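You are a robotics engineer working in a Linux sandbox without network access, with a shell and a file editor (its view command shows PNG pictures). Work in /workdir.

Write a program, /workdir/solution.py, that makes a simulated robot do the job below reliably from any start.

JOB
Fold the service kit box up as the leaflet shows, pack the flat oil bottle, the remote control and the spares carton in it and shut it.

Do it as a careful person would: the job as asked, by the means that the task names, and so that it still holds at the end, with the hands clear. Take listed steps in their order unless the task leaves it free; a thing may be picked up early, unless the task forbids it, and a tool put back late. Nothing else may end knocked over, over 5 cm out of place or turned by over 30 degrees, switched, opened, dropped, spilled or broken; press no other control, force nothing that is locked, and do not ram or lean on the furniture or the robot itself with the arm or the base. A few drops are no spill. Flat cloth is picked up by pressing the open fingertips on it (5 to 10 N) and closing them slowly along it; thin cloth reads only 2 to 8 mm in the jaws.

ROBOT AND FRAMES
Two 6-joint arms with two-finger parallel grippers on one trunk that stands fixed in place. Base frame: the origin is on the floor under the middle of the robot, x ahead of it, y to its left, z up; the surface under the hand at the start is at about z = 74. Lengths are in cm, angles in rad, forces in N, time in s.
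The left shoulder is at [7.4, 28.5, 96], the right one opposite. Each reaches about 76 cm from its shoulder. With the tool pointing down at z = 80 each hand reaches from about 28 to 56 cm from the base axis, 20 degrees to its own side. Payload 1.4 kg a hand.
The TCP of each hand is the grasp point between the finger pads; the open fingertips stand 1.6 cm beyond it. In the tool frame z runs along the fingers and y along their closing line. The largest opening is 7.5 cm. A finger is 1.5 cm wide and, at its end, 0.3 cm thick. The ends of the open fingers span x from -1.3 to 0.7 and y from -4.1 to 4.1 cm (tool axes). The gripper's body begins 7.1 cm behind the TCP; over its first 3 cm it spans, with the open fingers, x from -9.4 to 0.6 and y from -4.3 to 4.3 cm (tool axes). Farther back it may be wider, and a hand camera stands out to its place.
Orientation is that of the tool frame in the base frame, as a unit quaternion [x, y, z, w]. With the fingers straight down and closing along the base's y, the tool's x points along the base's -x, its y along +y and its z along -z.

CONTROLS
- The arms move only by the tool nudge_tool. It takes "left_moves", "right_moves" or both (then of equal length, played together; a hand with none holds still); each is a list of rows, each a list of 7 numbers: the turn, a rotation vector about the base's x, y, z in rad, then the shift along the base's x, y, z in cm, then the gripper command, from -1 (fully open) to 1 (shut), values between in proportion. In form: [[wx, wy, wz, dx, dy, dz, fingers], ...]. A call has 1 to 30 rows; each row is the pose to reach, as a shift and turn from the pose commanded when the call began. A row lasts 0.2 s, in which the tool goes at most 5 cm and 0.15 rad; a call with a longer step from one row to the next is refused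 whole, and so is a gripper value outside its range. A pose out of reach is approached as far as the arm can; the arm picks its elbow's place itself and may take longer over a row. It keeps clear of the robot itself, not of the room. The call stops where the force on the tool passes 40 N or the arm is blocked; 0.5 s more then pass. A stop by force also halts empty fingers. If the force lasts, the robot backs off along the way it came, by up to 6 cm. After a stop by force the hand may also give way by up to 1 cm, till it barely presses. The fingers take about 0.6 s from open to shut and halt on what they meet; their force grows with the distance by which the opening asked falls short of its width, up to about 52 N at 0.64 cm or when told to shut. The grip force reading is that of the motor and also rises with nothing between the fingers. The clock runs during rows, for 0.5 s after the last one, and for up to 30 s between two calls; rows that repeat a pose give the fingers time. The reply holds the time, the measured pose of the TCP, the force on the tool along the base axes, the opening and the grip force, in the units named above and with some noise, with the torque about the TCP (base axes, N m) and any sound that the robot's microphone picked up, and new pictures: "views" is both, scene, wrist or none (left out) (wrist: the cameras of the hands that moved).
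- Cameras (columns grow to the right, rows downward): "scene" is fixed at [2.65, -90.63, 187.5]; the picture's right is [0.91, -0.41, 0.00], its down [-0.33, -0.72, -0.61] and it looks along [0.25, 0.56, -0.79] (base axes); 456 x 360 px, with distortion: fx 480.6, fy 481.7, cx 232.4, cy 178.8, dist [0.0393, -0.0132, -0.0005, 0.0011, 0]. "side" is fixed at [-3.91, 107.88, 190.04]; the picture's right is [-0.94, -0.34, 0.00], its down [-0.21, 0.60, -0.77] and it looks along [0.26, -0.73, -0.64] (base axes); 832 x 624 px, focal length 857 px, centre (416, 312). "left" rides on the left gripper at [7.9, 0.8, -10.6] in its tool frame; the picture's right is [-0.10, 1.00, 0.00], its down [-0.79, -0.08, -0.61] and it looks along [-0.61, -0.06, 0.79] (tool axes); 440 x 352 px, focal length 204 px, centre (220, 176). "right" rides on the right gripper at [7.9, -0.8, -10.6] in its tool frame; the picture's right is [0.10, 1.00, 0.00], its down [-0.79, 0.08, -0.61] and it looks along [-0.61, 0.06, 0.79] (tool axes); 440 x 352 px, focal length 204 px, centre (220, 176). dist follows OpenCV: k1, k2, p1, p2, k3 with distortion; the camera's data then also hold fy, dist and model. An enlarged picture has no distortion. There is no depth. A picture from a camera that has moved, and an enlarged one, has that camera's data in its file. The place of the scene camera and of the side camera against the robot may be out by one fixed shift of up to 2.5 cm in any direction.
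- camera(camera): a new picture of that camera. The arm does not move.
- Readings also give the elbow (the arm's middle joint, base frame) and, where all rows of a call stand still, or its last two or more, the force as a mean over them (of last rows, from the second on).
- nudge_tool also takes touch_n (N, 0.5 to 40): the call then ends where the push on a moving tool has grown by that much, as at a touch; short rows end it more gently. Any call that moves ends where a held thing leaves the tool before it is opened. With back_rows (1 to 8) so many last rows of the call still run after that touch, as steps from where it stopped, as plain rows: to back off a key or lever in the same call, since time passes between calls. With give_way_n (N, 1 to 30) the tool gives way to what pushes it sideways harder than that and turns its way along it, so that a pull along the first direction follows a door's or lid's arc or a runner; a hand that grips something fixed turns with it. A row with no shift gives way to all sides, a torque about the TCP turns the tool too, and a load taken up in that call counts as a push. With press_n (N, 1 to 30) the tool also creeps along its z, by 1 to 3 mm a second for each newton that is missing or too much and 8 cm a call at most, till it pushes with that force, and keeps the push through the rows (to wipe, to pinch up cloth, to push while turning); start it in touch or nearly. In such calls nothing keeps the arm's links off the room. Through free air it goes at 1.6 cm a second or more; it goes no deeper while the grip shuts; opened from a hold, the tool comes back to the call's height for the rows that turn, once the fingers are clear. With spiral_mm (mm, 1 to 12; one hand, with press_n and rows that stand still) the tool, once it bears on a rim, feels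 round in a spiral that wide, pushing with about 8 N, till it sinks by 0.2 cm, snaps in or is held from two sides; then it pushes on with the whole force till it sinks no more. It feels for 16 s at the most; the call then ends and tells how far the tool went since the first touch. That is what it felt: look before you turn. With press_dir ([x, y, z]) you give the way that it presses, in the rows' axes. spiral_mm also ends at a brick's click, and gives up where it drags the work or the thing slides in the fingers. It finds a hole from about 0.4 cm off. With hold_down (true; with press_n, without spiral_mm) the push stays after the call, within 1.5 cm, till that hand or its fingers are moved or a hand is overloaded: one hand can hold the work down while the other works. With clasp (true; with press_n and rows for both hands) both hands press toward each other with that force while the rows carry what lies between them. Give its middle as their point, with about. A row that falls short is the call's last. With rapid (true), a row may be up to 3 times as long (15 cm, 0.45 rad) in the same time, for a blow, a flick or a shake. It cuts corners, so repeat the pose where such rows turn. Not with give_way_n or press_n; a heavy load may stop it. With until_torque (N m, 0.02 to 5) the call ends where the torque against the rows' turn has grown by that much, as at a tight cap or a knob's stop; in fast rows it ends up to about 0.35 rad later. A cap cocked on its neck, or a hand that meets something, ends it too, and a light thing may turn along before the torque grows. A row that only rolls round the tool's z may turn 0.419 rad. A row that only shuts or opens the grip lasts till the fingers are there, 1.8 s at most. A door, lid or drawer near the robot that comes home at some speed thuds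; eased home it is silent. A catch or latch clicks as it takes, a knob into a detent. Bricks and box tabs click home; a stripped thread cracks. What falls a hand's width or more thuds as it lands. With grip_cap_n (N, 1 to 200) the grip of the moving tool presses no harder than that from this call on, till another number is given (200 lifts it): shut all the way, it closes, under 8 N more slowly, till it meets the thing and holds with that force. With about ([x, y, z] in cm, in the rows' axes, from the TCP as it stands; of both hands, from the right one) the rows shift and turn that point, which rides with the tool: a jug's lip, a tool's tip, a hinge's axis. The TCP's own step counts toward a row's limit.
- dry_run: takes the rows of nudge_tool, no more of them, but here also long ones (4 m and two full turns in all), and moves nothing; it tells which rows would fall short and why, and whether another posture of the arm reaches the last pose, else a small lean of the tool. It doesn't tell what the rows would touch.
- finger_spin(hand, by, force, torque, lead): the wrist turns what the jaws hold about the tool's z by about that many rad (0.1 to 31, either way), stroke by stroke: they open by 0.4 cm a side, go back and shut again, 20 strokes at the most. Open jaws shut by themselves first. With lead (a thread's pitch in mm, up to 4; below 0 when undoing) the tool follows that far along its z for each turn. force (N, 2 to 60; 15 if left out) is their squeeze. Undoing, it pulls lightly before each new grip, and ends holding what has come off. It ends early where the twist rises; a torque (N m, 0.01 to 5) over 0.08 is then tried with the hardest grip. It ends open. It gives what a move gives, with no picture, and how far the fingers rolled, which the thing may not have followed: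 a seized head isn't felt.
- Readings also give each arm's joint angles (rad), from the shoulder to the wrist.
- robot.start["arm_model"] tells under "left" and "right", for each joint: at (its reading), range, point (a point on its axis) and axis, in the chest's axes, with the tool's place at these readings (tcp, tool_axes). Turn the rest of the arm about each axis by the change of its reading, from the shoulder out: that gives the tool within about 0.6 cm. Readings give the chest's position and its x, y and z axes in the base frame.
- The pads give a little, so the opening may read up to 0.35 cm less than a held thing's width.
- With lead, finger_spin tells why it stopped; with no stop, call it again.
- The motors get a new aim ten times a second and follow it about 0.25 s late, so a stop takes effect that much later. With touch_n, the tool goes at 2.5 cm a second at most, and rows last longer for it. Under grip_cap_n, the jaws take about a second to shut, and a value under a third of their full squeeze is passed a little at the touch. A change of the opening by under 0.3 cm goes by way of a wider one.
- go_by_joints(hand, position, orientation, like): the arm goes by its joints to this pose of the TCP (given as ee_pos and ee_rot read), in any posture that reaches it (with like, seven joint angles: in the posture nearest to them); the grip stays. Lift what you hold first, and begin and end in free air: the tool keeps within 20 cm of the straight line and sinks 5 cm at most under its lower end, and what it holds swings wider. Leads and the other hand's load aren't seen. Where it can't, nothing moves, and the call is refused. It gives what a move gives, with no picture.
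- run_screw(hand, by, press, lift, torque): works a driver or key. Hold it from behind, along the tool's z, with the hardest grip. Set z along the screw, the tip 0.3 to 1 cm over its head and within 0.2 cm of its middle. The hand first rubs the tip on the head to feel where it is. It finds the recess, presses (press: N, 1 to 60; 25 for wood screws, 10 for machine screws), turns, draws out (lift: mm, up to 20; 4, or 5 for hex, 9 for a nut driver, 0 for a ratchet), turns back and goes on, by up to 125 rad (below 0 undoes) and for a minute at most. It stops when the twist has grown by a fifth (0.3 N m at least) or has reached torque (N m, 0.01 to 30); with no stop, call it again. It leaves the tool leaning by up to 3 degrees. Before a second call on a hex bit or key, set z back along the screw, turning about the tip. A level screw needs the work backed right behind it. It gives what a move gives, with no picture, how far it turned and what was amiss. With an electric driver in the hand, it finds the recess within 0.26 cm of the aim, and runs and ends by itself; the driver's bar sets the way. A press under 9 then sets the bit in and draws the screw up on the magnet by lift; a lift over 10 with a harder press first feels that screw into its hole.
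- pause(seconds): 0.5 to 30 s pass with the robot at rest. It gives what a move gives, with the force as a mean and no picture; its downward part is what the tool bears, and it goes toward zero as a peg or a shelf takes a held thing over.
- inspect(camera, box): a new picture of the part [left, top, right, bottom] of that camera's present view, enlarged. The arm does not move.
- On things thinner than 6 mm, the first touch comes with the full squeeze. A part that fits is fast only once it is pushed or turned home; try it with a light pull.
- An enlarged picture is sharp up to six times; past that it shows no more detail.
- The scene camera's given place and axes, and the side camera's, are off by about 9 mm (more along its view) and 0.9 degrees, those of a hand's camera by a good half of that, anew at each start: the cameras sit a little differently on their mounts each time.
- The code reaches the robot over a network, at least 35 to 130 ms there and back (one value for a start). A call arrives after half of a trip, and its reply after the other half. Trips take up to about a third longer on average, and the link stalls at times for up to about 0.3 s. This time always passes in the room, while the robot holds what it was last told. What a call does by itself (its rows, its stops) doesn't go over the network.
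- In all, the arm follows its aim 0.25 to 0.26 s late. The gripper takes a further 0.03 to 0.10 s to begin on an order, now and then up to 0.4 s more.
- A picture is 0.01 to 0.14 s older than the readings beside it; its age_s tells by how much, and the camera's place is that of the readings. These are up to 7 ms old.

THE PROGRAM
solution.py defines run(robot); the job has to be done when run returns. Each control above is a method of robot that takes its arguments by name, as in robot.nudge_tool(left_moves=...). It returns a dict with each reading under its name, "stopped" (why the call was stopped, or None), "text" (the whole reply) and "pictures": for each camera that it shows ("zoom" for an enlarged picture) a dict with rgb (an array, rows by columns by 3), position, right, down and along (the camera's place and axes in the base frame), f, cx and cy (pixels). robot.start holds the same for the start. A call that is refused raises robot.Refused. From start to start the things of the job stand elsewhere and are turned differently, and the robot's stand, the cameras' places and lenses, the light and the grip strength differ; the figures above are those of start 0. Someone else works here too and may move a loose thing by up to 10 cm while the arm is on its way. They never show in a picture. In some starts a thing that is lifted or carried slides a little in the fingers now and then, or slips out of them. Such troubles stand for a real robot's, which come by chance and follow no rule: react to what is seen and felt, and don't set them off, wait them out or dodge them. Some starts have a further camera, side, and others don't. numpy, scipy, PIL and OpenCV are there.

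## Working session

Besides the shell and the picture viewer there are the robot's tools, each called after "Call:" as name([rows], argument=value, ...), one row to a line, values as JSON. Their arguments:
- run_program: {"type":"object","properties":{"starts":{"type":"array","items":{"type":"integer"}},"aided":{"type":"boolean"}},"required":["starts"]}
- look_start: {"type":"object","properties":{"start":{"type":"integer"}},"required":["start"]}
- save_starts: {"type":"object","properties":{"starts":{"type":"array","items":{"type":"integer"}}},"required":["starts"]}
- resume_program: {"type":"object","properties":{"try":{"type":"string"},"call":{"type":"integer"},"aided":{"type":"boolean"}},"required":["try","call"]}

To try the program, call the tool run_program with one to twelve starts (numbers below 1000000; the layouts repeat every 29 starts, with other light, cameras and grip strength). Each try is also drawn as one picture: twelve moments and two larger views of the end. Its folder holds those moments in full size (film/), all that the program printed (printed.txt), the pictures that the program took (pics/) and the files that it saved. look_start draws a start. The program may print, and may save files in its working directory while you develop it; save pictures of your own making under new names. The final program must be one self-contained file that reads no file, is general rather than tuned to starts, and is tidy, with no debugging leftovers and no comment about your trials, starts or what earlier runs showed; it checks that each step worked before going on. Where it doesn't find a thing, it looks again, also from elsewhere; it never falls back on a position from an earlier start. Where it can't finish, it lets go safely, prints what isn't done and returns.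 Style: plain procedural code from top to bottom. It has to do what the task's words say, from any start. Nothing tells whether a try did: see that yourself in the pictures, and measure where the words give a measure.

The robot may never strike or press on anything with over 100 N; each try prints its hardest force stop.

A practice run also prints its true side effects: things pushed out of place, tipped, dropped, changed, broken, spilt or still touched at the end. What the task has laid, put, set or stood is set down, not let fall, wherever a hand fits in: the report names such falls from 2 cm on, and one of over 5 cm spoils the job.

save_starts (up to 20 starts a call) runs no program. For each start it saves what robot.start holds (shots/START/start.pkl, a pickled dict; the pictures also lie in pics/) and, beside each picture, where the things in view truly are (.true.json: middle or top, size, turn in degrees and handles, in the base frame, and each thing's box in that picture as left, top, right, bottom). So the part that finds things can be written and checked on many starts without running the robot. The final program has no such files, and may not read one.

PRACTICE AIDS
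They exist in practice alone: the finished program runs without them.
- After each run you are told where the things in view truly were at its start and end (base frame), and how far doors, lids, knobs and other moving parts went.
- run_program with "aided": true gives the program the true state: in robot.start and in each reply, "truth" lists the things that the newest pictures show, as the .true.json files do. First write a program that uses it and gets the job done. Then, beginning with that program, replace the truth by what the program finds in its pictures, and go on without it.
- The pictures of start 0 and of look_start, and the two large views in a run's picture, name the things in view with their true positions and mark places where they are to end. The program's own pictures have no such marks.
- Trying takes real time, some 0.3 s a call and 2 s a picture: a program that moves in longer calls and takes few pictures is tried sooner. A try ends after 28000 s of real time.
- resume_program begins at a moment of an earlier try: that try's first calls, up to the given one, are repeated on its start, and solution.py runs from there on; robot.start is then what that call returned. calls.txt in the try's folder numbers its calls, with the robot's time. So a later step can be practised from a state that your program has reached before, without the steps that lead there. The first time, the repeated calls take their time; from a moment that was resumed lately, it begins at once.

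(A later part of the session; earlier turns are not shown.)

```bash
cd /workdir/dev; cat p4_fold.py
```

```text
# ---------------------------------------------------------------- folding

LENGTH = {'side': 4.82, 'wing': 4.05, 'flap': 3.92, 'ear': 5.98, 'rear': 5.53, 'inner': 4.64, 'front': 10.1}
# Force (N) at the free edge under which a crease gives way.
YIELD = {'side': 4.7, 'wing': 5.2, 'flap': 7, 'front': 3}


def crease(name):
    """A point of a panel's crease, its axis, the way the unfolded panel lies from it, and the inner normal there."""
    parent, point, axis, _ = PANELS[name]
    R, t = panel_frames(S['est'])[parent]
    return t + R @ vec(*point, 0), R @ axis, R @ cross(Z, axis), R[:, 2]


def askew(axis, out, tilt, lean, finger):
    """Fingers down across a crease: tilted over it, leaning along it, the given finger on the outside."""
    return turn(axis, tilt) @ turn(out, lean) @ tool_axes(-Z, finger * out)


def pinch_up(name, places, press=19):
    """One fingertip stands just inside the crease while the other takes the panel's edge up."""
    at, axis, out, up = crease(name)
    span = LENGTH[name.strip('+-')] + 0.45
    along = box_dir(*np.abs(PANELS[name][2]))

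    def pose(place, lean, finger, tilt, w, force=0):
        return aim(at + place * along - 0.45 * out + CARD / 2 * up, askew(axis, out, tilt * DEG, lean, finger),
                   w, -finger, -force * Z)

    hand, option = choose(lambda hand, *o: [pose(*o, -4, span + 0.7, press), pose(*o, 27, span, press)],
                          (places, np.arange(-0.4, 0.41, 0.1), (1, -1)),
                          lambda hand, place, lean, finger: 0.01 * abs(place - np.mean(places)) + 0.9 * lean ** 2)
    say('pinch', name, hand, option)
    withdraw(OTHER[hand])
    start = pose(*option, -4, span + 0.7)
    travel(hand, above(hand, start, 7))
    move(**{hand: above(hand, start, 0.7)}, grip_cap_n=15)
    settle(hand)
    move(step=0.4, still=2, **{hand: [start, {'f': -press * Z, 'e': 0.6 * start['e']}]}); trace(hand)
    move(still=4, **{hand: {**pose(*option, -4, span, press), 'w': span - 1.4, 'e': 0.6 * start['e']}}); trace(hand)
    move(**{hand: {**pose(*option, 27, span, press), 'w': span - 1.4}}, views=V); trace(hand)
    move(still=2, **{hand: {'w': span + 0.9}})
    move(step=1.5, **{hand: [{'f': np.zeros(3)}, above(hand, pose(*option, 15, span + 0.9), 7)]}, grip_cap_n=200, views=V); trace(hand)


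def take_hold(hand, hold):
    travel(hand, above(hand, hold, 7))
    move(**{hand: above(hand, hold, 0.5)})
    move(still=2, **{hand: hold})


def let_go(hand):
    move(**{hand: [{'f': np.zeros(3)}, above(hand, S['goal'][hand], 7)]})


def push_over(name, places, spots, angle, wait, forces=()):
    """The other hand holds the card while a finger takes a raised panel over to the angle."""
    at, axis, out, up = crease(name)
    length, need = LENGTH[name.strip('+-')], YIELD[name.strip('+-')]
    along = box_dir(*np.abs(PANELS[name][2]))
    edge = on_panel('inner', 0, -18.3)[0] - at if name == 'front' else turn(axis, S['est'][name][0]) @ out
    begin = np.arctan2(edge @ up, edge @ out) / DEG
    lap = min(length * np.sin(begin * DEG), 1.4)

    def pose(place, tilt, lean, finger, a, off=0.0):
        ray, normal = turn(axis, a * DEG) @ out, turn(axis, a * DEG) @ up
        if a < 90:
            tip = length * ray - CARD / 2 * normal - np.interp(a, (45, 80), (lap, 1.4)) * up + off * out
            f = need * np.clip((a - begin) / max(begin + 5, 14), 0, 1) * normal - np.interp(a, (30, 60, 90), (7.5, 3.5, 0)) * ray
        else:
            tip, f = (length - 1.4) * ray - (CARD / 2 + off) * normal, 1.2 * need * normal
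        return aim(at + place * along + tip, askew(axis, out, tilt, lean, finger), 6.5, finger, f * (off == 0))

    hand, option, hold = choose_pair(lambda hand, *o: [pose(*o, begin, 0.8), pose(*o, 35), pose(*o, 90), pose(*o, angle)],
                                     (places, (-0.06, -0.13, -0.2), np.arange(-0.6, 0.61, 0.15), (1, -1)),
                                     lambda hand, place, tilt, lean, finger: 0.015 * abs(place - np.mean(places)) + 0.5 * lean ** 2 + 0.3 * tilt,
                                     spots, 22, {name: 90}, {name: angle})
    say('push', name, hand, option, 'hold', box_frame()[1].T @ (hold['p'] - on_box(0, 0)), hold['R'][:, 2])
    withdraw()
    take_hold(OTHER[hand], hold); trace(OTHER[hand])
    start = pose(*option, begin, 0.7)
    travel(hand, above(hand, start, 7))
    move(**{hand: above(hand, start, 0.6)})
    settle(hand)
    low = 0.0
    if begin < 15:
        move(step=0.4, still=2, **{hand: {**start, 'f': -2.5 * Z}}); trace(hand)
        low = miss(hand)[2]
    raised = lambda goal: {**goal, 'p': goal['p'] + low * Z}
    first = raised(pose(*option, begin))
    move(step=0.35, **{hand: [raised(start), {**first, 'f': -2 * out}, {'f': -5 * out}]}, views=V); trace(hand)
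    move(step=0.5, **{hand: [raised(pose(*option, a)) for a in (begin + 6, begin + 14, begin + 24)]}, views=V); trace(hand)
    upto = min(angle, 136) if forces else angle
    push(hand, [pose(*option, a) for a in np.r_[np.linspace(min(begin + 38, upto), upto, int((upto - begin) / 20)), upto]], views=V)
    for k, force in enumerate(forces):
        goal = pose(*option, min(angle, 140 + 4 * k))
        move(step=0.5, still=3, **{hand: {**goal, 'f': force * unit(goal['f'])}}, views=V); trace(hand)
    call('pause', seconds=wait); trace(OTHER[hand])
    back = np.linspace(angle, 0.55 * angle, 4)
    move(step=1, **{hand: [pose(*option, a, 0.1) for a in back[1:]] + [above(hand, pose(*option, back[-1] - 10, 1), 6)]}, views=V)
    trace(hand)
    let_go(OTHER[hand])
    return hand


def on_panel(name, x, y, angle=None):
    """A point of the flat blank, and the card's inner normal there, with that panel at an angle."""
    R, t = panel_frames(S['est'] if angle is None else {**S['est'], name: vec(angle * DEG)})[name]
    return t + R @ vec(x, y, 0), R[:, 2]


# Points on the shut fingers, from their tips in tool axes.
SHUT = np.array([(x, side * np.interp(h, (0, 3, 7), (0.25, 0.7, 2.3)), -h) for h in np.arange(0, 7, 0.25)
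                 for x in np.linspace(0.5, -0.5 - 0.87 * h, 5) for side in (1, -1)])


def turn_ear(name, angle, wait):
    """The shut fingers go round the corner and take the ear in with them."""
    sx, sy = (1 if '+' in name else -1), (1 if 'rear' in name else -1)
    begin = S['est'][name][0] / DEG

    frame = lambda a: panel_frames({**S['est'], name: vec(a * DEG)})[name]
    frames = {a: frame(a) for a in (begin, 8, 22, 38, 58, 65, 78, 80, 90, 100, 120, 138, angle)}

    def touch(R, a):
        """The fingertips' place on the blank, and from there to the point of the fingers that meets the ear."""
        share = np.clip(a / 70, 0, 1)
        place = vec(sx * (11.3 + 1.7 * share), sy * (13.1 - 1.4 * share), 0)
        points = SHUT @ R.T @ frames[a][0]
        points = points[(np.abs(place + points)[:, :2] < (14.85, 13.8)).all(1)]
        return place, points[points[:, 2].argmax()]

    def pose(hand, lean, roll, swing, a, off=0.0, force=0.0):
        R, (axes, origin) = natural(hand, on_box(sx * 10, sy * 9), lean, roll, swing), frames[a]
        place, lead = touch(R, a)
        return aim(origin + axes @ (place - (CARD / 2 + lead[2] + off) * Z), R, f=force * axes[:, 2])

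    def cost(hand, lean, roll, swing):
        R = natural(hand, on_box(sx * 10, sy * 9), lean, roll, swing)
        high = max(abs(sum(touch(R, a))[0]) - 10.15 for a in (8, 22, 38))
        return 0.15 * (lean ** 2 + swing ** 2) + 0.3 * max(high - 2.3, 0) + 0.08 * touch(R, angle)[1][2]

    hand, option, hold = choose_pair(lambda hand, *o: [pose(hand, *o, begin, 1), pose(hand, *o, 58 if begin < 58 else 100), pose(hand, *o, angle)],
                                     ((-0.15, 0.05, 0.25, 0.45, 0.65), np.arange(-1.8, 1.9, 0.3), (-0.5, -0.25, 0, 0.25, 0.5)), cost,
                                     base_spots(-sx * vec(-4, 0, 4), -sy * vec(-2, 2, 6), 0, 0, 0.005), 20)
    say('high', [round(abs(sum(touch(pose(hand, *option, 8)['R'], a))[0]) - 10.15, 1) for a in (8, 22, 38)], touch(pose(hand, *option, 8)['R'], angle)[1])
    say('ear', name, hand, option, 'hold', box_frame()[1].T @ (hold['p'] - on_box(0, 0)), hold['R'][:, 2])
    withdraw()
    take_hold(OTHER[hand], hold)
    start = pose(hand, *option, begin, 1)
    travel(hand, above(hand, start, 6))
    move(**{hand: start})
    push(hand, [pose(hand, *option, a, 0, 1.5) for a in (8, 22, 38, 58, 78, 100, 120, 138, angle, angle) if a > begin], most=6, views=V)
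    call('pause', seconds=wait)
    move(step=1, **{hand: [pose(hand, *option, a, 0.1) for a in (120, 90, 80)] + [above(hand, pose(hand, *option, 80), 6)]}, views=V)
    trace(hand)
    let_go(OTHER[hand])


def stand_up(name):
    """One fingertip holds the base down while the other finger presses a side wall upright."""
    at, axis, out, up = crease(name)

    def pose(place, tilt, lean, finger, w, force=0):
        R = askew(axis, out, tilt, lean, finger)
        return aim(at + place * box_dir(0, 1) - 1.5 * out + CARD / 2 * up, R, w, -finger, -force * Z)

    hand, option = choose(lambda hand, *o: [pose(*o, 4.5, 10), above(hand, pose(*o, 4.5), 7)],
                          ((-2, 0, 2), (0.03, 0.1, 0.2, 0.3), np.arange(-0.6, 0.61, 0.15), (1, -1)),
                          lambda hand, place, tilt, lean, finger: 0.01 * abs(place) + 0.4 * lean ** 2 + 0.3 * tilt)
    say('stand', name, hand, option)
    withdraw(OTHER[hand])
    travel(hand, above(hand, pose(*option, 5), 8))
    move(**{hand: [pose(*option, 5), pose(*option, 5, 10)]}, views=V); trace(hand)
    shut = 1.5 * np.cos(option[1]) - 4.7 * np.sin(option[1]) - 0.2
    move(step=0.5, still=4, **{hand: pose(*option, max(shut, 0.5), 10)}, grip_cap_n=4, views=V); trace(hand)
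    move(step=0.7, **{hand: [pose(*option, 4.5, 10), pose(*option, 4.5)]}, grip_cap_n=200)
    move(**{hand: above(hand, pose(*option, 4.5), 8)}, views=V); trace(hand)


def roll_front():
    """One finger raises the front wall and takes the inner wall over the ears; then both squeeze it home."""
    axis, out = box_dir(-1, 0), box_dir(0, -1)
    bent = [S['est'][name][0] / DEG for name in ('front', 'top', 'inner')]

    def pose(place, lean, finger, angles, tilt, f, off=0.0):
        est = {**S['est'], **{n: vec(a * DEG) for n, a in zip(('front', 'top', 'inner'), angles)}}
        R, t = panel_frames(est)['inner']
        tip = t + R @ vec(place, np.interp(sum(angles), (100, 150), (-16.0, -17.0)), -CARD / 2) + off * out
        w = np.interp(sum(angles), (80, 110), (2, 5.5))
        if sum(angles) > 190:
            w = (on_box(0, -8.3) - tip) @ out / np.cos(tilt * DEG)
        return aim(tip, askew(axis, out, tilt * DEG, lean, finger), w, -finger, box_dir(0, *f))

    def way(hand, *o):
        return [pose(*o, bent, -25, (0, 0), 3.3), pose(*o, bent, -25, (0, 0)), pose(*o, (70, bent[1] + 4, bent[2] + 4), -22, (1.5, 0)),
                pose(*o, (87, bent[1] + 9, bent[2] + 9), -15, (3, -1)), pose(*o, (90, 28, 16), -15, (4, -4)),
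                pose(*o, (90, 52, 20), -15, (3, -6.5)), pose(*o, (90, 72, 22), -15, (2.5, -8)),
                pose(*o, (90, 90, 26), -15, (2.5, -8)), pose(*o, (90, 95, 38), -12, (3, -8)),
                pose(*o, (90, 95, 55), -6, (3, -6)), pose(*o, (90, 92, 75), -2, (3, -4)), pose(*o, (90, 90, 90), 0, (3, -3))]

    hand, option, hold = choose_pair(lambda *o: way(*o)[::2], ((-1.5, 0, 1.5), np.arange(-0.45, 0.46, 0.15), (1, -1)),
                                     lambda hand, place, lean, finger: 0.01 * abs(place) + 0.5 * lean ** 2,
                                     base_spots((-3, 0, 3), (1, 3, 5, 7), 0, 0), 22)
    say('roll', hand, option, 'hold', box_frame()[1].T @ (hold['p'] - on_box(0, 0)), hold['R'][:, 2])
    goals = way(hand, *option)
    withdraw()
    take_hold(OTHER[hand], hold); trace(OTHER[hand])
    travel(hand, above(hand, goals[0], 5))
    move(**{hand: goals[0]}, views=V); trace(hand)
    push(hand, goals[1:], views=V, gain=0.4)
    move(still=4, **{hand: {'w': 0}}, views=V); trace(hand)
    peek()
    move(still=2, **{hand: [{'w': 3, 'f': np.zeros(3)}]}, views=V); trace(hand)
    move(**{hand: above(hand, S['goal'][hand], 11)}, views=V); trace(hand)
    let_go(OTHER[hand])


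def stroke(name, places, angle, wait):
    """One fingertip holds the card down inside the crease while the other finger takes the panel up,
    as far as it will go or to the angle. Below 34 degrees the edge sticks to the finger and only rolls up with it."""
    length, need = LENGTH[name.strip('+-')], YIELD[name.strip('+-')]
    rests = S['est'][name][0]
    flat, sticks = rests < 7 * DEG, rests < 34 * DEG
    inside = min(6.7 - length * np.cos(rests), 3.6)
    stop = lambda tilt: 90 + tilt + np.arcsin(min((inside * np.cos(tilt * DEG) - 0.54) / length, 1)) / DEG
    tilts = np.arange(15, 31)
    first, last = (-3, 28) if flat else (0, 34) if sticks else (0, np.interp(angle, [stop(t) for t in tilts], tilts))

    def pose(place, lean, finger, tilt, w, press=0.0):
        at, axis, out, up = crease(name)
        tip = at + place * box_dir(*np.abs(PANELS[name][2])) - inside * out + CARD / 2 * up
        return {**aim(tip, askew(axis, out, tilt * DEG, lean, finger), w + 0.6, -finger, -press * (Z + 0.07 * out)), 'w': w}

    hand, (*option, top, press) = choose(
        lambda hand, place, lean, finger, top, press: [pose(place, lean, finger, first, 6.5, press), pose(place, lean, finger, top, 4, press)],
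        (places, (-0.1, 0, 0.1) if flat else np.arange(-0.4, 0.41, 0.1), (1, -1), (last, last - 4, last - 8), (21, 18)),
        lambda hand, place, lean, finger, top, press: 0.01 * abs(place - np.mean(places)) + (0.9 + 9 * flat) * lean ** 2 - 0.02 * top - 0.03 * press)
    say('stroke', name, hand, option, top, press, 'inside', inside, 'rests', rests / DEG)
    withdraw(OTHER[hand])
    width = lambda: S['reply'][hand + '_grip_width'] + 0.1
    shut = inside * np.cos(top * DEG) + length * np.cos((angle - top) * DEG) if angle < 110 and not sticks else 0
    w = min(inside + length * np.cos(rests) + 0.7, OPEN)
    start = pose(*option, first, w)
    travel(hand, above(hand, start, 6))
    move(**{hand: above(hand, start, 0.7)})
    settle(hand)
    share = 0.7 if flat else 1
    move(step=0.4, **{hand: [start, {'f': pose(*option, first, w, press)['f'], 'e': share * start['e']}]})
    goal = pose(*option, first, w - 1, press)
    cap = 2.3 * need if flat else 1.8 * need if sticks else 15
    move(still=6, grip_cap_n=cap, **{hand: {**goal, 'w': shut, 'e': share * goal['e']}}, views=V); trace(hand)
    lap = max(length * np.sin(rests - first * DEG) - inside * np.sin(first * DEG) - 0.3 * flat, 0.1)

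    def span(tilt):
        return length * np.cos(np.arcsin(min((lap + inside * np.sin(tilt * DEG)) / length, 1))) + inside * np.cos(tilt * DEG)

    if sticks:
        for part in np.array_split(np.arange(first, top + 0.1, 1.0), 3):
            off = np.clip(width() - span(part[0]), -1, 0.3)
            move(**{hand: [{**pose(*option, t, span(t) + off, press), 'w': shut} for t in part]}, views=V); trace(hand)
            if width() < span(part[-1]) + off - 1.2:
                break
        tilt = part[-1]
    else:
        for tilt in np.r_[np.linspace(first, top, 4)[1:], top]:
            move(still=3, **{hand: {**pose(*option, tilt, max(width() - 1, shut, 1.2), press), 'w': shut}}, views=V); trace(hand)
    if width() > 0.6:
        call('pause', seconds=wait)
    move(step=0.7, **{hand: [pose(*option, tilt, min(max(width() + 2, 4.5), OPEN), 15), pose(*option, 10, OPEN, 5)]})
    move(grip_cap_n=200, **{hand: [{'f': np.zeros(3)}, above(hand, pose(*option, 10, OPEN), 7)]}, views=V); trace(hand)
    sync()


def fold(name, places, angle, least):
    for _ in range(7):
        if S['est'][name][0] > least * DEG:
            return
        stroke(name, places, angle, 10)
```

```bash
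cd /workdir/dev; cat p5_pack.py; cat d0.py; cat build.py; cat mock.py; cat out.sh
```

```text
# ---------------------------------------------------------------- moving the box, packing, shutting

def drag(target, walls):
    """A hand takes one of the upright walls and slides the box to the target (x, y, turn)."""
    now = S['est']['box'].copy()

    def pose(hand, name, place, lean, finger, share, w=0.0):
        origin, axes = box_frame({**S['est'], 'box': now + share * (target - now)})
        _, point, axis, _ = PANELS[name]
        R = axes @ askew(axis, cross(Z, axis), 0, lean, finger)
        return aim(origin + axes @ (vec(*point, 2.2) + place * np.abs(axis)), R, w)

    hand, option = choose(lambda hand, *o: [pose(hand, *o, 0), pose(hand, *o, 1), pose(hand, *o, 0.5)],
                          (walls, (-3, 0, 3), np.arange(-0.6, 0.61, 0.15), (1, -1)),
                          lambda hand, name, place, lean, finger: 0.01 * abs(place) + 0.2 * lean ** 2)
    say('drag', hand, option)
    withdraw(OTHER[hand])
    start = pose(hand, *option, 0, 4)
    travel(hand, above(hand, start, 7))
    move(**{hand: start})
    move(still=3, **{hand: {'w': 0}}, grip_cap_n=30, views=V); trace(hand)
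    move(step=1.5, **{hand: [pose(hand, *option, share) for share in np.linspace(0.1, 1, 10)]}, views=V); trace(hand)
    settle(hand)
    move(still=2, **{hand: {'w': 4}}, grip_cap_n=200)
    move(**{hand: above(hand, S['goal'][hand], 7)}, views=V); trace(hand)
    S['est']['box'] = target.copy()


# name: width, length, height, and its place across the box
ITEMS = {'oil bottle': (3.8, 10.7, 2.0, (-5.9, 0)), 'remote control': (3.6, 9.6, 1.7, (5.9, 0)), 'spares carton': (4.4, 6.6, 2.0, (0, 3))}


def carry(name, place, heading):
    """Take a thing across its width and set it down at a place, its width along the heading."""
    width = ITEMS[name][0]
    x, y, angle = S['items'][name]
    centre = vec(x, y, S['est']['table'][0])

    def pose(at, angle, way, lean, w, swing=0.0):
        R = tool_axes(-Z, way * turn(Z, angle)[:, 0]) @ turn(X, swing) @ turn(Y, lean)
        return aim(at + Z * (0.45 + 0.5 * abs(lean)) + 0.6 * np.tan(lean) * unit(R[:, 0] * vec(1, 1, 0)), R, w)

    def ends(hand, first, second, lean, swing):
        return [pose(centre, angle, first, lean, width + 2.6, swing), pose(place, heading, second, lean, width + 1)]

    hand, option = choose(ends, ((1, -1), (1, -1), np.arange(-0.75, 0.76, 0.15), (-0.2, 0, 0.2)),
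                          lambda hand, first, second, lean, swing: 0.3 * lean ** 2 + 3 * swing ** 2)
    say('carry', name, hand, option)
    take, put = ends(hand, *option)
    withdraw(OTHER[hand])
    travel(hand, above(hand, take, 9))
    move(**{hand: above(hand, take, 2.5)})
    settle(hand)
    move(step=1, **{hand: take}, views=V); trace(hand)
    move(still=4, **{hand: {'w': 0}}, grip_cap_n=20); trace(hand)
    move(**{hand: above(hand, {**take, 'w': 0}, 10)}, views=V); trace(hand)
    travel(hand, above(hand, {**put, 'w': 0}, 10))
    move(**{hand: above(hand, {**put, 'w': 0}, 5.5)})
    settle(hand)
    move(step=1, **{hand: [{**put, 'w': 0}, {'f': -3 * Z}]}, views=V); trace(hand)
    move(still=3, **{hand: {'w': put['w'], 'f': np.zeros(3)}}, grip_cap_n=200); trace(hand)
    move(**{hand: above(hand, put, 10)}, views=V); trace(hand)


def lid_angles(angle, flap=None):
    """The lid turned by an angle from lying flat: first the back wall rises, then the lid bends."""
    return {'back': min(angle, 90), 'lid': max(angle - 90, 0), 'flap': S['est']['flap'][0] / DEG if flap is None else flap}


def bent(angles):
    return panel_frames({**S['est'], **{name: vec(a * DEG) for name, a in angles.items()}})


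def bear_on(frame, place, R, edge):
    """Where the shut fingers' tips are when they touch a lid panel from outside, over a place on it,
    and how far they then stand off the card."""
    axes, origin = frame
    points = SHUT @ R.T @ axes
    lead = points[(place[1] + points[:, 1] > edge[0]) & (place[1] + points[:, 1] < edge[1]), 2].max()
    return origin + axes @ vec(*place, -CARD / 2 - lead), lead


POSTURES = ((-0.15, 0.05, 0.25, 0.45, 0.65), np.arange(-1.8, 1.9, 0.3), (-0.5, -0.25, 0, 0.25, 0.5))


def raise_back():
    """One hand takes the flap and lifts the lid and the back wall by it."""
    frames = {a: bent(lid_angles(a))['flap'] for a in range(0, 91, 10)}
    rests = S['est']['flap'][0] / DEG

    def pose(hand, place, lean, finger, first, top, a, w=0.0, force=0.0):
        axes, origin = frames[a]
        tilt = max(first, rests - 90 + a)
        return aim(origin + axes @ vec(place, 29.4, 0), askew(box_dir(1, 0), box_dir(0, 1), tilt * DEG, lean, finger), w,
                   f=force * turn(box_dir(1, 0), a * DEG) @ vec(*box_dir(0, 0.5)[:2], 1))

    hand, option, hold = choose_pair(lambda hand, *o: [pose(hand, *o, a) for a in (0, o[-1], 30)],
                                     ((-4, 0, 4), np.arange(-0.6, 0.61, 0.15), (1, -1), (-30, -22), (60, 70, 80, 90)),
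                                     lambda hand, place, lean, finger, first, top: 0.005 * abs(place) + 0.3 * lean ** 2 + 0.003 * (first - top),
                                     base_spots((-4, 0, 4), (-3, 0), 0, 0), 16)
    say('raise', hand, option, 'hold', box_frame()[1].T @ (hold['p'] - on_box(0, 0)), hold['R'][:, 2])
    withdraw()
    take_hold(OTHER[hand], hold)
    start = pose(hand, *option, 0, 4)
    start['p'] = start['p'] + box_dir(0, 0.5, 0.6)
    travel(hand, {**start, 'p': start['p'] - 6 * start['R'][:, 2]})
    move(**{hand: start}, views=V); trace(hand)
    move(still=5, grip_cap_n=25, **{hand: pose(hand, *option, 0)}, views=V); trace(hand)
    top = option[-1]
    for part in (range(10, 31, 10), range(40, top + 1, 10)):
        move(step=1.2, **{hand: [pose(hand, *option, a, 0, 1.5) for a in part]}, views=V); trace(hand)
    call('pause', seconds=8)
    move(step=1.2, **{hand: [pose(hand, *option, a) for a in range(top - 10, top // 2 - 5, -10)]}, views=V); trace(hand)
    move(still=2, grip_cap_n=200, **{hand: {'w': 4}})
    away = S['goal'][hand]['p'] - 5 * S['goal'][hand]['R'][:, 2]
    move(**{hand: [{'p': away}, {'p': away + 3 * Z}]}, views=V); trace(hand)
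    let_go(OTHER[hand])


def back_off(hand, length):
    """Let the force go and draw the hand back along its fingers."""
    goal = S['goal'][hand]
    move(**{hand: [{'f': np.zeros(3)}, above(hand, {**goal, 'p': goal['p'] - length * goal['R'][:, 2]}, 0)]})


def lower_lid(upto=145):
    """The shut fingers take the lid up and over while the other hand holds the front wall down."""
    begin = (S['est']['back'][0] + S['est']['lid'][0]) / DEG
    frames = {a: bent(lid_angles(a))['lid'] for a in (30, 45, 60, 75, 90, 105, 118, 130, 138, upto)}
    frames[begin] = panel_frames(S['est'])['lid']

    def pose(hand, lean, roll, swing, a, force=2.0):
        R = natural(hand, on_box(0, 5), lean, roll, swing)
        tip, lead = bear_on(frames[a], (0, np.interp(a, (20, 60, 110, 145), (26.9, 26.0, 26.0, 24))), R, (13, 28.3))
        return {**aim(tip, R, f=force * frames[a][0] @ vec(0, -np.interp(a, (30, 60), (1.5, 0)), 1)), 'lead': lead}

    hand, option, hold = choose_pair(lambda hand, *o: [pose(hand, *o, a) for a in (begin, 90, 118, upto)], POSTURES,
                                     lambda hand, lean, roll, swing: 0.15 * (lean ** 2 + swing ** 2) + 0.1 * pose(hand, lean, roll, swing, 90)['lead'],
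                                     [(0.003 * abs(x), on_box(x, -7.95, 5.1)) for x in (-6, -3, 0, 3, 6)], 12,
                                     lid_angles(118), lid_angles(132), lid_angles(upto))
    say('lower', hand, option, 'hold', box_frame()[1].T @ (hold['p'] - on_box(0, 0)), hold['R'][:, 2], hold['R'][:, 1])
    withdraw()
    take_hold(OTHER[hand], hold); trace(OTHER[hand])
    start = pose(hand, *option, begin, 0)
    start['p'] = start['p'] + box_dir(0, 4)
    travel(hand, above(hand, start, 6))
    move(**{hand: start})
    for part in ((begin, 30, 45, 60, 75), (90, 105, 118), (130, 138, upto)):
        move(step=1.2, **{hand: [pose(hand, *option, a) for a in part if a >= begin]}, views=V); trace(hand)
    call('pause', seconds=8)
    back_off(OTHER[hand], 6)
    S['est'].update(back=vec(90 * DEG), lid=vec((upto - 90) * DEG))
    return hand


def tuck_flap(rear):
    """The front hand takes the lid over by its flap; the rear hand stands behind the back wall as a post
    while the flap is pressed in and led down behind the front wall."""
    front, rests = OTHER[rear], S['est']['flap'][0] / DEG
    now = 90 + S['est']['lid'][0] / DEG
    path = [(now, rests), (now + 3, rests + 8), (150, 70), (153, 85), (156, 98), (160, 108), (164, 110), (168, 110), (171, 108)]

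    def pose(hand, lean, roll, swing, a, b, share=1.0, off=0.0):
        R, frames = natural(hand, on_box(0, -8), lean, roll, swing), bent(lid_angles(a, b))
        tip, lead = bear_on(frames['flap'], (0, 30.6), R, (28.3, 32.2))
        levers = [tip - frames[name][1] - frames[name][0] @ vec(0, y, 0) for name, y in (('lid', 12.95), ('flap', 28.27))]
        f = np.linalg.solve([cross(box_dir(1, 0), lever) for lever in levers] + [box_dir(1, 0)],
                            vec(25, np.interp(b, (rests, 100), (4, 25)), 0))
        return {**aim(tip - off * frames['flap'][0][:, 2], R, f=share * f), 'lead': lead}

    def flap_cost(hand, *o):
        first, last = pose(hand, *o, *path[0]), pose(hand, *o, *path[-1])
        return (0.1 * (o[0] ** 2 + o[2] ** 2) + 0.3 * first['lead'] + last['lead'] - 0.5 * (SHUT @ last['R'].T)[:, 2].min()
                + 0.5 * abs(last['R'][:, 2] @ box_dir(0, 1) - 0.65))

    def post(hand, lean, roll, swing, force=0.0):
        R = natural(hand, on_box(0, 9), lean, roll, swing)
        points = SHUT @ R.T @ box_frame()[1]
        lead = [-points[(points[:, 2] > low) & (points[:, 2] < 4.9), 1].min() for low in (-9, 3.9)]
        return {**aim(on_box(0, 8.5 + lead[0], -points[:, 2].min()), R, f=force * box_dir(0, -0.2, -1)), 'lead': lead}

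    busy = arm_balls(rear, S['goal'][rear])
    options = [f for f in ranked(front, lambda hand, *o: [pose(hand, *o, *path[k]) for k in (0, 5, -1)],
                                 ((-0.15, 0.05, 0.25, 0.45, 0.65, 0.85), np.arange(-1.8, 1.9, 0.3), (-0.5, -0.25, 0, 0.25, 0.5, 0.75)), flap_cost)
               if gap(arm_balls(front, f[2][0]), busy) > 2]
    if not options:
        raise Trouble('the flap cannot be reached')
    option = options[0][1]
    say('tuck', option, [round(g['lead'], 2) for g in options[0][2]], options[0][2][0]['R'][:, 2], [g['f'] for g in options[0][2]])
    start = pose(front, *option, *path[0], 0, 2)
    move(**{front: [{'p': start['p'] + box_dir(0, -7, 1), 'R': start['R']}, {'p': start['p'] + box_dir(0, -2, 1)}]}, views=V); trace(front); sync()
    move(step=1, **{front: [pose(front, *option, *path[0], 0, 1), pose(front, *option, *path[1])]}, views=V); trace(front)
    back_off(rear, 5)
    card = card_balls()
    posts = [f for f in ranked(rear, lambda hand, *o: [post(hand, *o, 20)], POSTURES,
                               lambda hand, *o: 0.2 * (o[0] ** 2 + o[2] ** 2) + 0.1 * post(hand, *o)['lead'][0] - 0.5 * np.diff(post(hand, *o)['lead'])[0])
             if gap(arm_balls(rear, f[2][0]), (card[0][card[0][:, 2] > on_box(0, 0, 6.5)[2]], 0.3)) > 0]
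    if not posts:
        raise Trouble('there is no room behind the box')
    say('post', posts[0][1], posts[0][2][0]['lead'], posts[0][2][0]['R'][:, 2])
    stand = post(rear, *posts[0][1])
    move(**{rear: [above(rear, {**stand, 'p': stand['p'] + box_dir(0, 2)}, 14), above(rear, {**stand, 'p': stand['p'] + box_dir(0, 2.5)}, 8)]}, views=V); trace(rear); sync()
    stand = post(rear, *posts[0][1])
    move(**{rear: [{**stand, 'p': stand['p'] + box_dir(0, 1.5, 0.6)}, {'p': stand['p'] + box_dir(0, 0, 0.5)}]})
    settle(rear)
    move(still=2, **{rear: [stand, post(rear, *posts[0][1], 20)]}, views=V); trace(rear)
    S['est']['box'][:2] += box_dir(0, 0.2)[:2]
    push(front, [pose(front, *option, *step) for step in path[2:]], most=16, views=V)
    peek()
    last = S['goal'][front]
    move(step=0.5, **{front: {'p': last['p'] + box_dir(0, -1.5, 0.6), 'f': np.zeros(3)}}, views=V); trace(front)
    peek()
    move(**{front: {'p': last['p'] + box_dir(0, -2, 6)}}, views=V); trace(front)
    move(**{front: [{'p': on_box(0, -4.5, 10)}, {'p': on_box(0, -4.5, 7.5)}]}, views=V); trace(front)
    push(front, [aim(on_box(0, -4.5, z), last['R'], f=-3 * Z) for z in (6.5, 5.7, 5.1, 4.9, 4.9)], most=12, views=V)
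    call('pause', seconds=10)
    move(**{rear: [{'f': np.zeros(3)}, {'p': stand['p'] + box_dir(0, 2, 1)}, {'p': stand['p'] + box_dir(0, 2, 9)}]}, views=V); trace(rear)
    move(step=0.7, **{front: [{'f': np.zeros(3)}, {'p': on_box(0, -5, 9)}]}, views=V); trace(front)

# ======== development harness
import pickle, time, traceback, base64
LOG = []
MOCK = False
_call = call
def call(name, **args):
    r = _call(name, **args)
    S['n'] = S.get('n', 0) + 1
    rec = {k: v for k, v in r.items() if k not in ('pictures', 'text')}
    rec['pics'] = {c: {a: b for a, b in p.items() if a != 'rgb'} for c, p in (r.get('pictures') or {}).items()}
    for c, p in (r.get('pictures') or {}).items():
        cv2.imwrite('c%03d_%s.png' % (S['n'], c), p['rgb'][:, :, ::-1])
    LOG.append((S['n'], name, args, rec, pickle.dumps({k: v for k, v in S.items() if k not in ('robot', 'reply') and not k.startswith('_')})))
    if r.get('stopped'): say('STOP', r['stopped'][:110])
    snd = [l for l in r['text'].split('\n') if l and name == 'nudge_tool' and not l.startswith(('left_', 'right_', 'chest', 'time_s')) and 'joints allow' not in l and 'stops so far' not in l and not r.get('stopped')]
    if snd: say('NOTE', snd)
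    return r
def say(*a):
    with open('out.txt', 'a') as f: f.write('[%d] ' % S.get('n', 0) + ' '.join(str(np.round(x, 2)) if isinstance(x, (np.ndarray, float)) else str(x) for x in a) + '\n')
NAMES = {'left side': 'side-', 'right side': 'side+', 'left front ear': 'ear-', 'right front ear': 'ear+', 'left back ear': 'rear-', 'right back ear': 'rear+', 'front wall': 'front', 'wall top': 'top', 'inner wall': 'inner', 'back wall': 'back', 'lid': 'lid', 'lid flap': 'flap', 'left lid wing': 'wing-', 'right lid wing': 'wing+'}
def things(r):
    out = {}
    for x in r.get('truth') or []:
        n = x['name'].replace('service kit ', '').replace('box ', '')
        out[NAMES.get(n, n)] = x
    return out
def true_box(T):
    b = T['box']; a = np.radians(b['yaw']); num = []
    for n in ('front', 'back'):
        if n in T: num.append((vec(*T[n]['pivot']) - b['centre']) * (1 if n == 'back' else -1))
    for n in ('side+', 'side-'):
        if n in T: num.append(turn(Z, np.pi / 2) @ (vec(*T[n]['pivot']) - b['centre']) * (1 if n == 'side+' else -1))
    if num:
        d = np.sum(num, 0); a2 = np.arctan2(-d[0], d[1]); a += np.clip((a2 - a + np.pi) % (2 * np.pi) - np.pi, -.009, .009)
    return vec(*b['centre'][:2], a)
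def hinges(r):
    T = things(r)
    b = ' box %s %s t%s' % (T['box']['centre'], T['box']['yaw'], T['box']['tilt']) if 'box' in T else ''
    if b == S.get('_b'): b = ''
    elif b: S['_b'] = b
    return ' '.join('%s=%.0f' % (n, T[n]['now']) for n in CREASES if n in T and abs(T[n]['now']) > 0.5) + b
def show(h, tag=''):
    r = S['reply']; o, A = box_frame()
    f = lambda v, k=1: ','.join('%.*f' % (k, x) for x in v)
    say(tag, h[0].upper(), 'goal', f(A.T @ (S['goal'][h]['p'] - o)), 'miss', f(A.T @ miss(h), 2), 'F', f(A.T @ vec(*r.get(h + '_mean force', r[h + '_ft_force']))), 'w', r[h + '_grip_width'], hinges(r))
def zoom(cam='side', P=None, rad=16):
    p = S['cams'][cam]; P = on_box(0, 0, 3) if P is None else P
    L = (P - p['position']) @ picture_axes(p); u, v = p['f'] * L[:2] / L[2] + [p['cx'], p['cy']]; s = p['f'] * rad / L[2]
    H, W = (624, 832) if cam == 'side' else (360, 456)
    return call('inspect', camera=cam, box=[int(max(0, u - s * 1.3)), int(max(0, v - s)), int(min(W, u + s * 1.3)), int(min(H, v + s))])
def peek(tag='', cam='side', P=None, rad=16):
    r = zoom(cam, P, rad); say(tag, 'peek', hinges(r)); return things(r)
def run(robot):
    np.set_printoptions(suppress=True, linewidth=200)
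    try:
        if RESUME:
            S.update(pickle.loads(base64.b64decode(RESUME))); S['robot'] = robot; S['reply'] = robot.start
            for g in S['goal'].values(): g.setdefault('e', 0.0)
        else:
            pickle.dump({k: v for k, v in robot.start.items()}, open('start.pkl', 'wb'))
            S['cams'] = {c: {a: b for a, b in p.items() if a != 'rgb'} for c, p in robot.start['pictures'].items()}
        main(robot)
    except Exception:
        say(traceback.format_exc())
    finally:
        pickle.dump(LOG, open('log.pkl', 'wb'))
def tips(h, tag=''):
    r = S['reply']; o, A = box_frame(); p, R = hand_pose(h); w = r[h + '_grip_width']
    f = lambda v, k=1: ','.join('%.*f' % (k, x) for x in v)
    t = sorted([A.T @ (p + s * w / 2 * R[:, 1] - o) for s in (1, -1)], key=lambda v: v[0] if abs((A.T @ R[:, 1])[0]) > abs((A.T @ R[:, 1])[1]) else v[1])
    z = A.T @ R[:, 2]
    say(tag, h[0].upper(), f(t[0], 2), '|', f(t[1], 2), 'tilt', f(np.degrees(np.arctan2(z[:2], -z[2])), 0), 'w', w, 'ff', r[h + '_finger_force'],
        'F', f(A.T @ vec(*r.get(h + '_mean force', r[h + '_ft_force']))), 'M', f(A.T @ vec(*r[h + '_ft_torque']), 2), hinges(r))
def best(h, p, z, y):
    return max((tool_axes(z, s * y) for s in (1, -1)), key=lambda R: room(h, dict(p=p, R=R)))
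def sync(r=None):
    T = things(r or S['reply'])
    if 'box' in T:
        b = true_box(T); S['est']['box'] = S['gauge'] + b
    for n in CREASES:
        if n in T: S['est'][n] = vec(np.radians(T[n]['now']))
def deg(n): return float(np.degrees(S['est'][n][0]))
V = 'wrist'
def trace(h, tag=''):
    r = S['reply']; o, A = box_frame(); g = S['goal'][h]; R = hand_pose(h)[1]
    f = lambda v, k=1: ','.join('%.*f' % (k, x) for x in v)
    z = A.T @ R[:, 2]; want = g['p'] + g['e'] * g['R'][:, 1]
    say(tag, h[0].upper(), f(A.T @ (want - o)), 'miss', f(A.T @ (fingertip(h) - want), 2), 'tilt', f(np.degrees(np.arctan2(z[:2], -z[2])), 0), 'w', r[h + '_grip_width'], '%.0fN' % r[h + '_finger_force'],
        'f', f(A.T @ g['f']), 'F', f(A.T @ vec(*r.get(h + '_mean force', r[h + '_ft_force']))), hinges(r))
def begin(robot):
    start_estimates(robot.start); start_arms(robot)
    tb = true_box(things(robot.start)); S['est']['box'] = tb.copy()
    for h in HANDS: pass
    say('agree', survey()); S['gauge'] = S['est']['box'] - tb; say('gauge', S['gauge'], S['est']['table'])
def base_spots(xs, ys, x0, y0, k=0.01):
    return [(k * np.hypot(x - x0, y - y0), on_box(x, y, CARD)) for x in xs for y in ys]
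def sync_items(r=None):
    for n, x in things(r or S['reply']).items():
        for k in ITEMS:
            if n.endswith(k): S.setdefault('items', {})[k] = vec(*x['centre'][:2], np.radians(x['yaw']))
def gauge_items():
    """true item places -> the estimates' frame"""
    tb = S['est']['box'] - S['gauge']
    return {k: np.r_[(turn(Z, S['gauge'][2]) @ vec(*(v[:2] - tb[:2]), 0))[:2] + S['est']['box'][:2], v[2] + S['gauge'][2]] for k, v in S['items'].items()}
"""build.py exp.py [run_dir call]  -> solution.py"""
import sys,glob,pickle,base64
src=''.join(open(f).read() for f in sorted(glob.glob('/workdir/dev/p[0-9]_*.py')))+open('/workdir/dev/d0.py').read()
res='None'
if len(sys.argv)>2:
    L=pickle.load(open(sys.argv[2]+'/log.pkl','rb')); n=int(sys.argv[3])
    off=L[-1][0]-int(open(sys.argv[2]+'/calls.txt').read().strip().split('\n')[-1].split()[0])
    st=pickle.loads([l for l in L if l[0]==n+off][0][4]); st['n']=n; print('offset',off,[l[1] for l in L if l[0]==n+off])
    res=repr(base64.b64encode(pickle.dumps(st)).decode())
src+='\nRESUME = '+res+'\n'+open(sys.argv[1]).read()
compile(src,'solution.py','exec')
open('/workdir/solution.py','w').write(src)
"""kinematic mock: python3 dev/mock.py start  (uses solution.py)"""
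import sys,pickle,json,glob,os,time
sys.path.insert(0,'/workdir/dev')
from lay import layout
def load(path='/workdir/solution.py'):
    G={}; exec(compile(open(path).read(),path,'exec'),G); return G
class Mock:
    def __init__(s,G,n):
        s.G=G; s.start=pickle.load(open('/workdir/shots/%d/start.pkl'%n,'rb')); s.start['truth']=list(layout(n).values()); s.r=dict(s.start); s.t=0; s.calls=0
    def nudge_tool(s,**k):
        G=s.G; np=G['np']; S=G['S']; r=dict(s.r); r['stopped']=None; r['text']=''; r['truth']=[]; r['pictures']={}
        for h in G['HANDS']:
            if h+'_moves' in k:
                q=S['want'][h].copy()
                if h=='left': q=(q-[0,0,0,0,np.pi,0])*[-1,1,1,1,-1,-1]
                r[h+'_joint angles']=[q[0],q[1],0,*q[2:]]; r[h+'_grip_width']=round(S['goal'][h]['w'],2); n=len(k[h+'_moves']); r[h+'_finger_force']=10; r[h+'_grip_width']=max(r[h+'_grip_width'],1)
        s.t+=0.2*n+0.7; s.calls+=1; s.r=r; return r
    def pause(s,seconds): s.t+=seconds; return s.r
    def inspect(s,**k): return s.r
    def camera(s,**k): return s.r
if __name__=='__main__':
    os.chdir('/workdir/tmp'); open('out.txt','w').close()
    G=load(); G['MOCK']=True; G['survey']=lambda: None; G['trace']=lambda *a: None
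    m=Mock(G,int(sys.argv[1]))
    if len(sys.argv)>2:
        L=pickle.load(open('/workdir/'+sys.argv[2]+'/log.pkl','rb')); m.r=[l for l in L if l[0]<=int(sys.argv[3]) and 'left_ee_pos' in l[3]][-1][3]; m.r['text']=''; m.r['pictures']={}; m.start=m.r
    t=time.time(); G['run'](m); print(open('out.txt').read(), 'cpu %.1f'%(time.time()-t),'sim %.0f'%m.t,'calls',m.calls)
cat /workdir/runs/$1*/out.txt | sed -E -e "s/ (${2:-zzz})[+-]?=-?[0-9]+//g" -e 's/np.float64//g' -e 's/([0-9]\.[0-9]{2})[0-9]{6,}(e-[0-9]+)?/\1/g' | cut -c1-${3:-190}
```

```bash
cd /workdir/dev; grep -l "5\.3" e*.py; for f in e26 e27 e28 e29 e30 e39 e40; do echo "--- $f"; cat $f.py; done; ls /workdir/runs | tail -32 | tr '\n' ' '; cat lay.py
```

```text
e29.py
e4.py
e6.py
e7.py
--- e26
def main(robot):
    sync(call('camera',camera='side')); say(hinges(S['reply']))
    let_go('left')
    for name in ('ear-','rear+','rear-'):
        turn_ear(name,135,3)
        sync()
    sync(call('camera',camera='side')); say(hinges(S['reply']))
    pinch_up('inner', (-2, 0, 2)); sync()
    push_over('front', (-2,0,2), base_spots((-3,0,3),(-1,1,3,5),0,0), 92, 1); sync()
    roll_front()
    withdraw(); peek()
--- e27
def main(robot):
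    resume_from_readings('right')
    trace('right')
    R = S['goal']['right']['R']; R = tool_axes(-Z, R[:,1]*vec(1,1,0))
    for w, z in ((2.0, 2.4), (1.3, 2.4), (0.6, 2.4), (0, 2.4)):
        move(still=3, right={'p': on_box(0, -8.3 + max(w, 1) / 2, z), 'R': R, 'w': w, 'e': 0, 'f': box_dir(0, 2, -2)}, views=V); trace('right')
    for f in (8, 16):
        move(still=3, right={'f': box_dir(0, 2, -f)}, views=V); trace('right')
    peek()
    move(still=2, right={'w': 3, 'f': np.zeros(3)}, views=V); trace('right')
    move(right=above('right', S['goal']['right'], 8), views=V); trace('right')
    peek()
--- e28
def main(robot):
    sync(call('camera',camera='side'))
    let_go('left')
    stand_up('side+'); stand_up('side-'); sync(call('camera',camera='side')); say(hinges(S['reply']))
    roll_front()
    withdraw(); peek()
--- e29
def main(robot):
    axis, out = box_dir(-1, 0), box_dir(0, -1)
    P = lambda y, z, tilt, w, f=(0, 0): aim(on_box(0, y, z), askew(axis, out, tilt * DEG, 0, -1), w, 1, box_dir(0, *f))
    trace('right')
    for tilt, z, up in ((8, 0.9, 0), (16, 0.9, 4), (25, 0.9, 4)):
        k = 4.2 * np.sin(tilt * DEG)
        move(step=.5, still=2, right=P(-5.3, z + .2, tilt, 3.0 + k, (2, 0)), views=V); trace('right')
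        for y in (-6.0, -6.6, -7.3):
            move(step=.5, still=3, right=P(y, z, tilt, max(y + 8.3 + k - .9, 0), (2, up)), views=V); trace('right')
        if deg('inner') > 75 or things(S['reply'])['inner']['now'] > 75: break
    peek()
    move(step=.5, still=3, right=P(-7.3, z, 0, 0, (1, 0)), views=V); trace('right')
    move(still=2, right={'w': 3, 'f': np.zeros(3)}, views=V); trace('right')
    move(right=above('right', S['goal']['right'], 11), views=V); trace('right')
    peek()
--- e30
def main(robot):
    axis, out = box_dir(-1, 0), box_dir(0, -1)
    P = lambda y, z, tilt, w, f=(0, 0): aim(on_box(0, y, z), askew(axis, out, tilt * DEG, 0, -1), w, 1, box_dir(0, *f))
    trace('right')
    for cap in (24, 18, 14, 11, 9, 7):
        move(step=.5, still=6, right={'w': 0, 'f': box_dir(0, 1, -3)}, grip_cap_n=cap, views=V); trace('right', cap)
    for cap, down in ((10, 8), (14, 14), (20, 20), (12, 20), (8, 20), (16, 20)):
        move(step=.5, still=6, right={'w': 0, 'f': box_dir(0, 1, -down)}, grip_cap_n=cap, views=V); trace('right', cap)
    peek()
    move(still=2, right={'w': 3, 'f': np.zeros(3)}, views=V); trace('right')
    move(right=above('right', S['goal']['right'], 11), views=V); trace('right')
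    peek()
--- e39
def recentre(tol=1.2):
    b = S['est']['box'] - S['gauge']
    if abs(b[0] - 39) > tol or abs(b[1] + 7) > 2 or abs(b[2]) > 0.08:
        drag(vec(39, -7, 0) + S['gauge'], ('side-', 'side+')); sync()
def main(robot):
    sync(); say(S['est']['table'], S['gauge'], S['est']['box'])
    S['est']['rear+'] = S['est']['rear-'] = vec(75 * DEG)
    recentre()
    turn_ear('rear+', 152, 6); sync()
    turn_ear('rear-', 152, 6); sync()
    for w in ('wing-', 'wing+'):
        for _ in range(7):
            recentre()
            if deg(w) > 85: break
            stroke(w, (19, 21, 23, 25), 152, 10)
    recentre()
    fold('flap', (-3, 0, 3), 95, 36)
    withdraw(); peek('lid', P=on_box(0, 20)); sync(); recentre()
    raise_back(); withdraw(); peek(); sync()
    S['items'] = {'oil bottle': vec(42.3, -39.9, 101 * DEG), 'remote control': vec(30.0, -34.9, -107 * DEG), 'spares carton': vec(29.1, 28.0, 167 * DEG)}
    S['items'] = gauge_items()
    for name in ITEMS:
        carry(name, on_box(*ITEMS[name][3], CARD), S['est']['box'][2])
    withdraw(); peek(); sync()
    tuck_flap(lower_lid()); withdraw(); peek(); call('pause', seconds=20); peek()
--- e40
def recentre(tol=1.2):
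    b = S['est']['box'] - S['gauge']
    if abs(b[0] - 39) > tol or abs(b[1] + 7) > 2 or abs(b[2]) > 0.08:
        drag(vec(39, -7, 0) + S['gauge'], ('side-', 'side+')); sync()
def main(robot):
    sync(); say(S['est']['table'], S['gauge'], S['est']['box'], deg('wing+'))
    for _ in range(1 if MOCK else 5):
        if deg('wing+') > 85: break
        stroke('wing+', (19, 21, 23, 25), 152, 10); recentre(2)
    fold('flap', (-3, 0, 3), 90, 32)
    withdraw(); peek('lid', P=on_box(0, 20)); sync(); recentre()
    if MOCK: S['est']['flap'] = vec(45 * DEG); S['est']['wing+'] = vec(90 * DEG)
    raise_back(); withdraw(); peek(); sync()
    S['items'] = {'oil bottle': vec(42.3, -39.9, 101 * DEG), 'remote control': vec(30.0, -34.9, -107 * DEG), 'spares carton': vec(28.9, 28.0, 163 * DEG)}
    S['items'] = gauge_items()
    for name in ITEMS:
        carry(name, on_box(*ITEMS[name][3], CARD), S['est']['box'][2])
    withdraw(); peek(); sync()
    tuck_flap(lower_lid()); withdraw(); peek(); call('pause', seconds=20); peek()
024_start7 025_start7 026_start7 027_start7 028_start7 029_start7 030_start7 031_start7 032_start7 033_start7 034_start7 035_start7 036_start7 037_start7 038_start7 039_start7 040_start7 041_start7 042_start7 043_start7 044_start7 045_start7 046_start7 047_start7 048_start7 049_start7 050_start7 051_start7 052_start7 053_start7 054_start7 055_start7 import json,glob,numpy as np
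def layout(s):
    T={}
    for f in glob.glob('/workdir/shots/%d/pics/*.true.json'%s):
        for t in json.load(open(f))['things']: T[t['name']]=t
    return T
if __name__=='__main__':
  for s in range(29):
    T=layout(s); b=T['service kit box']
    print(s,b['centre'][:2],b['yaw'],'|',*['%s %s %d'%(n[:6],T[n]['centre'][:2],T[n]['yaw']) for n in ('flat oil bottle','remote control','spares carton') if n in T], 'side' if glob.glob('/workdir/shots/%d/pics/*side.png'%s) else '')
```

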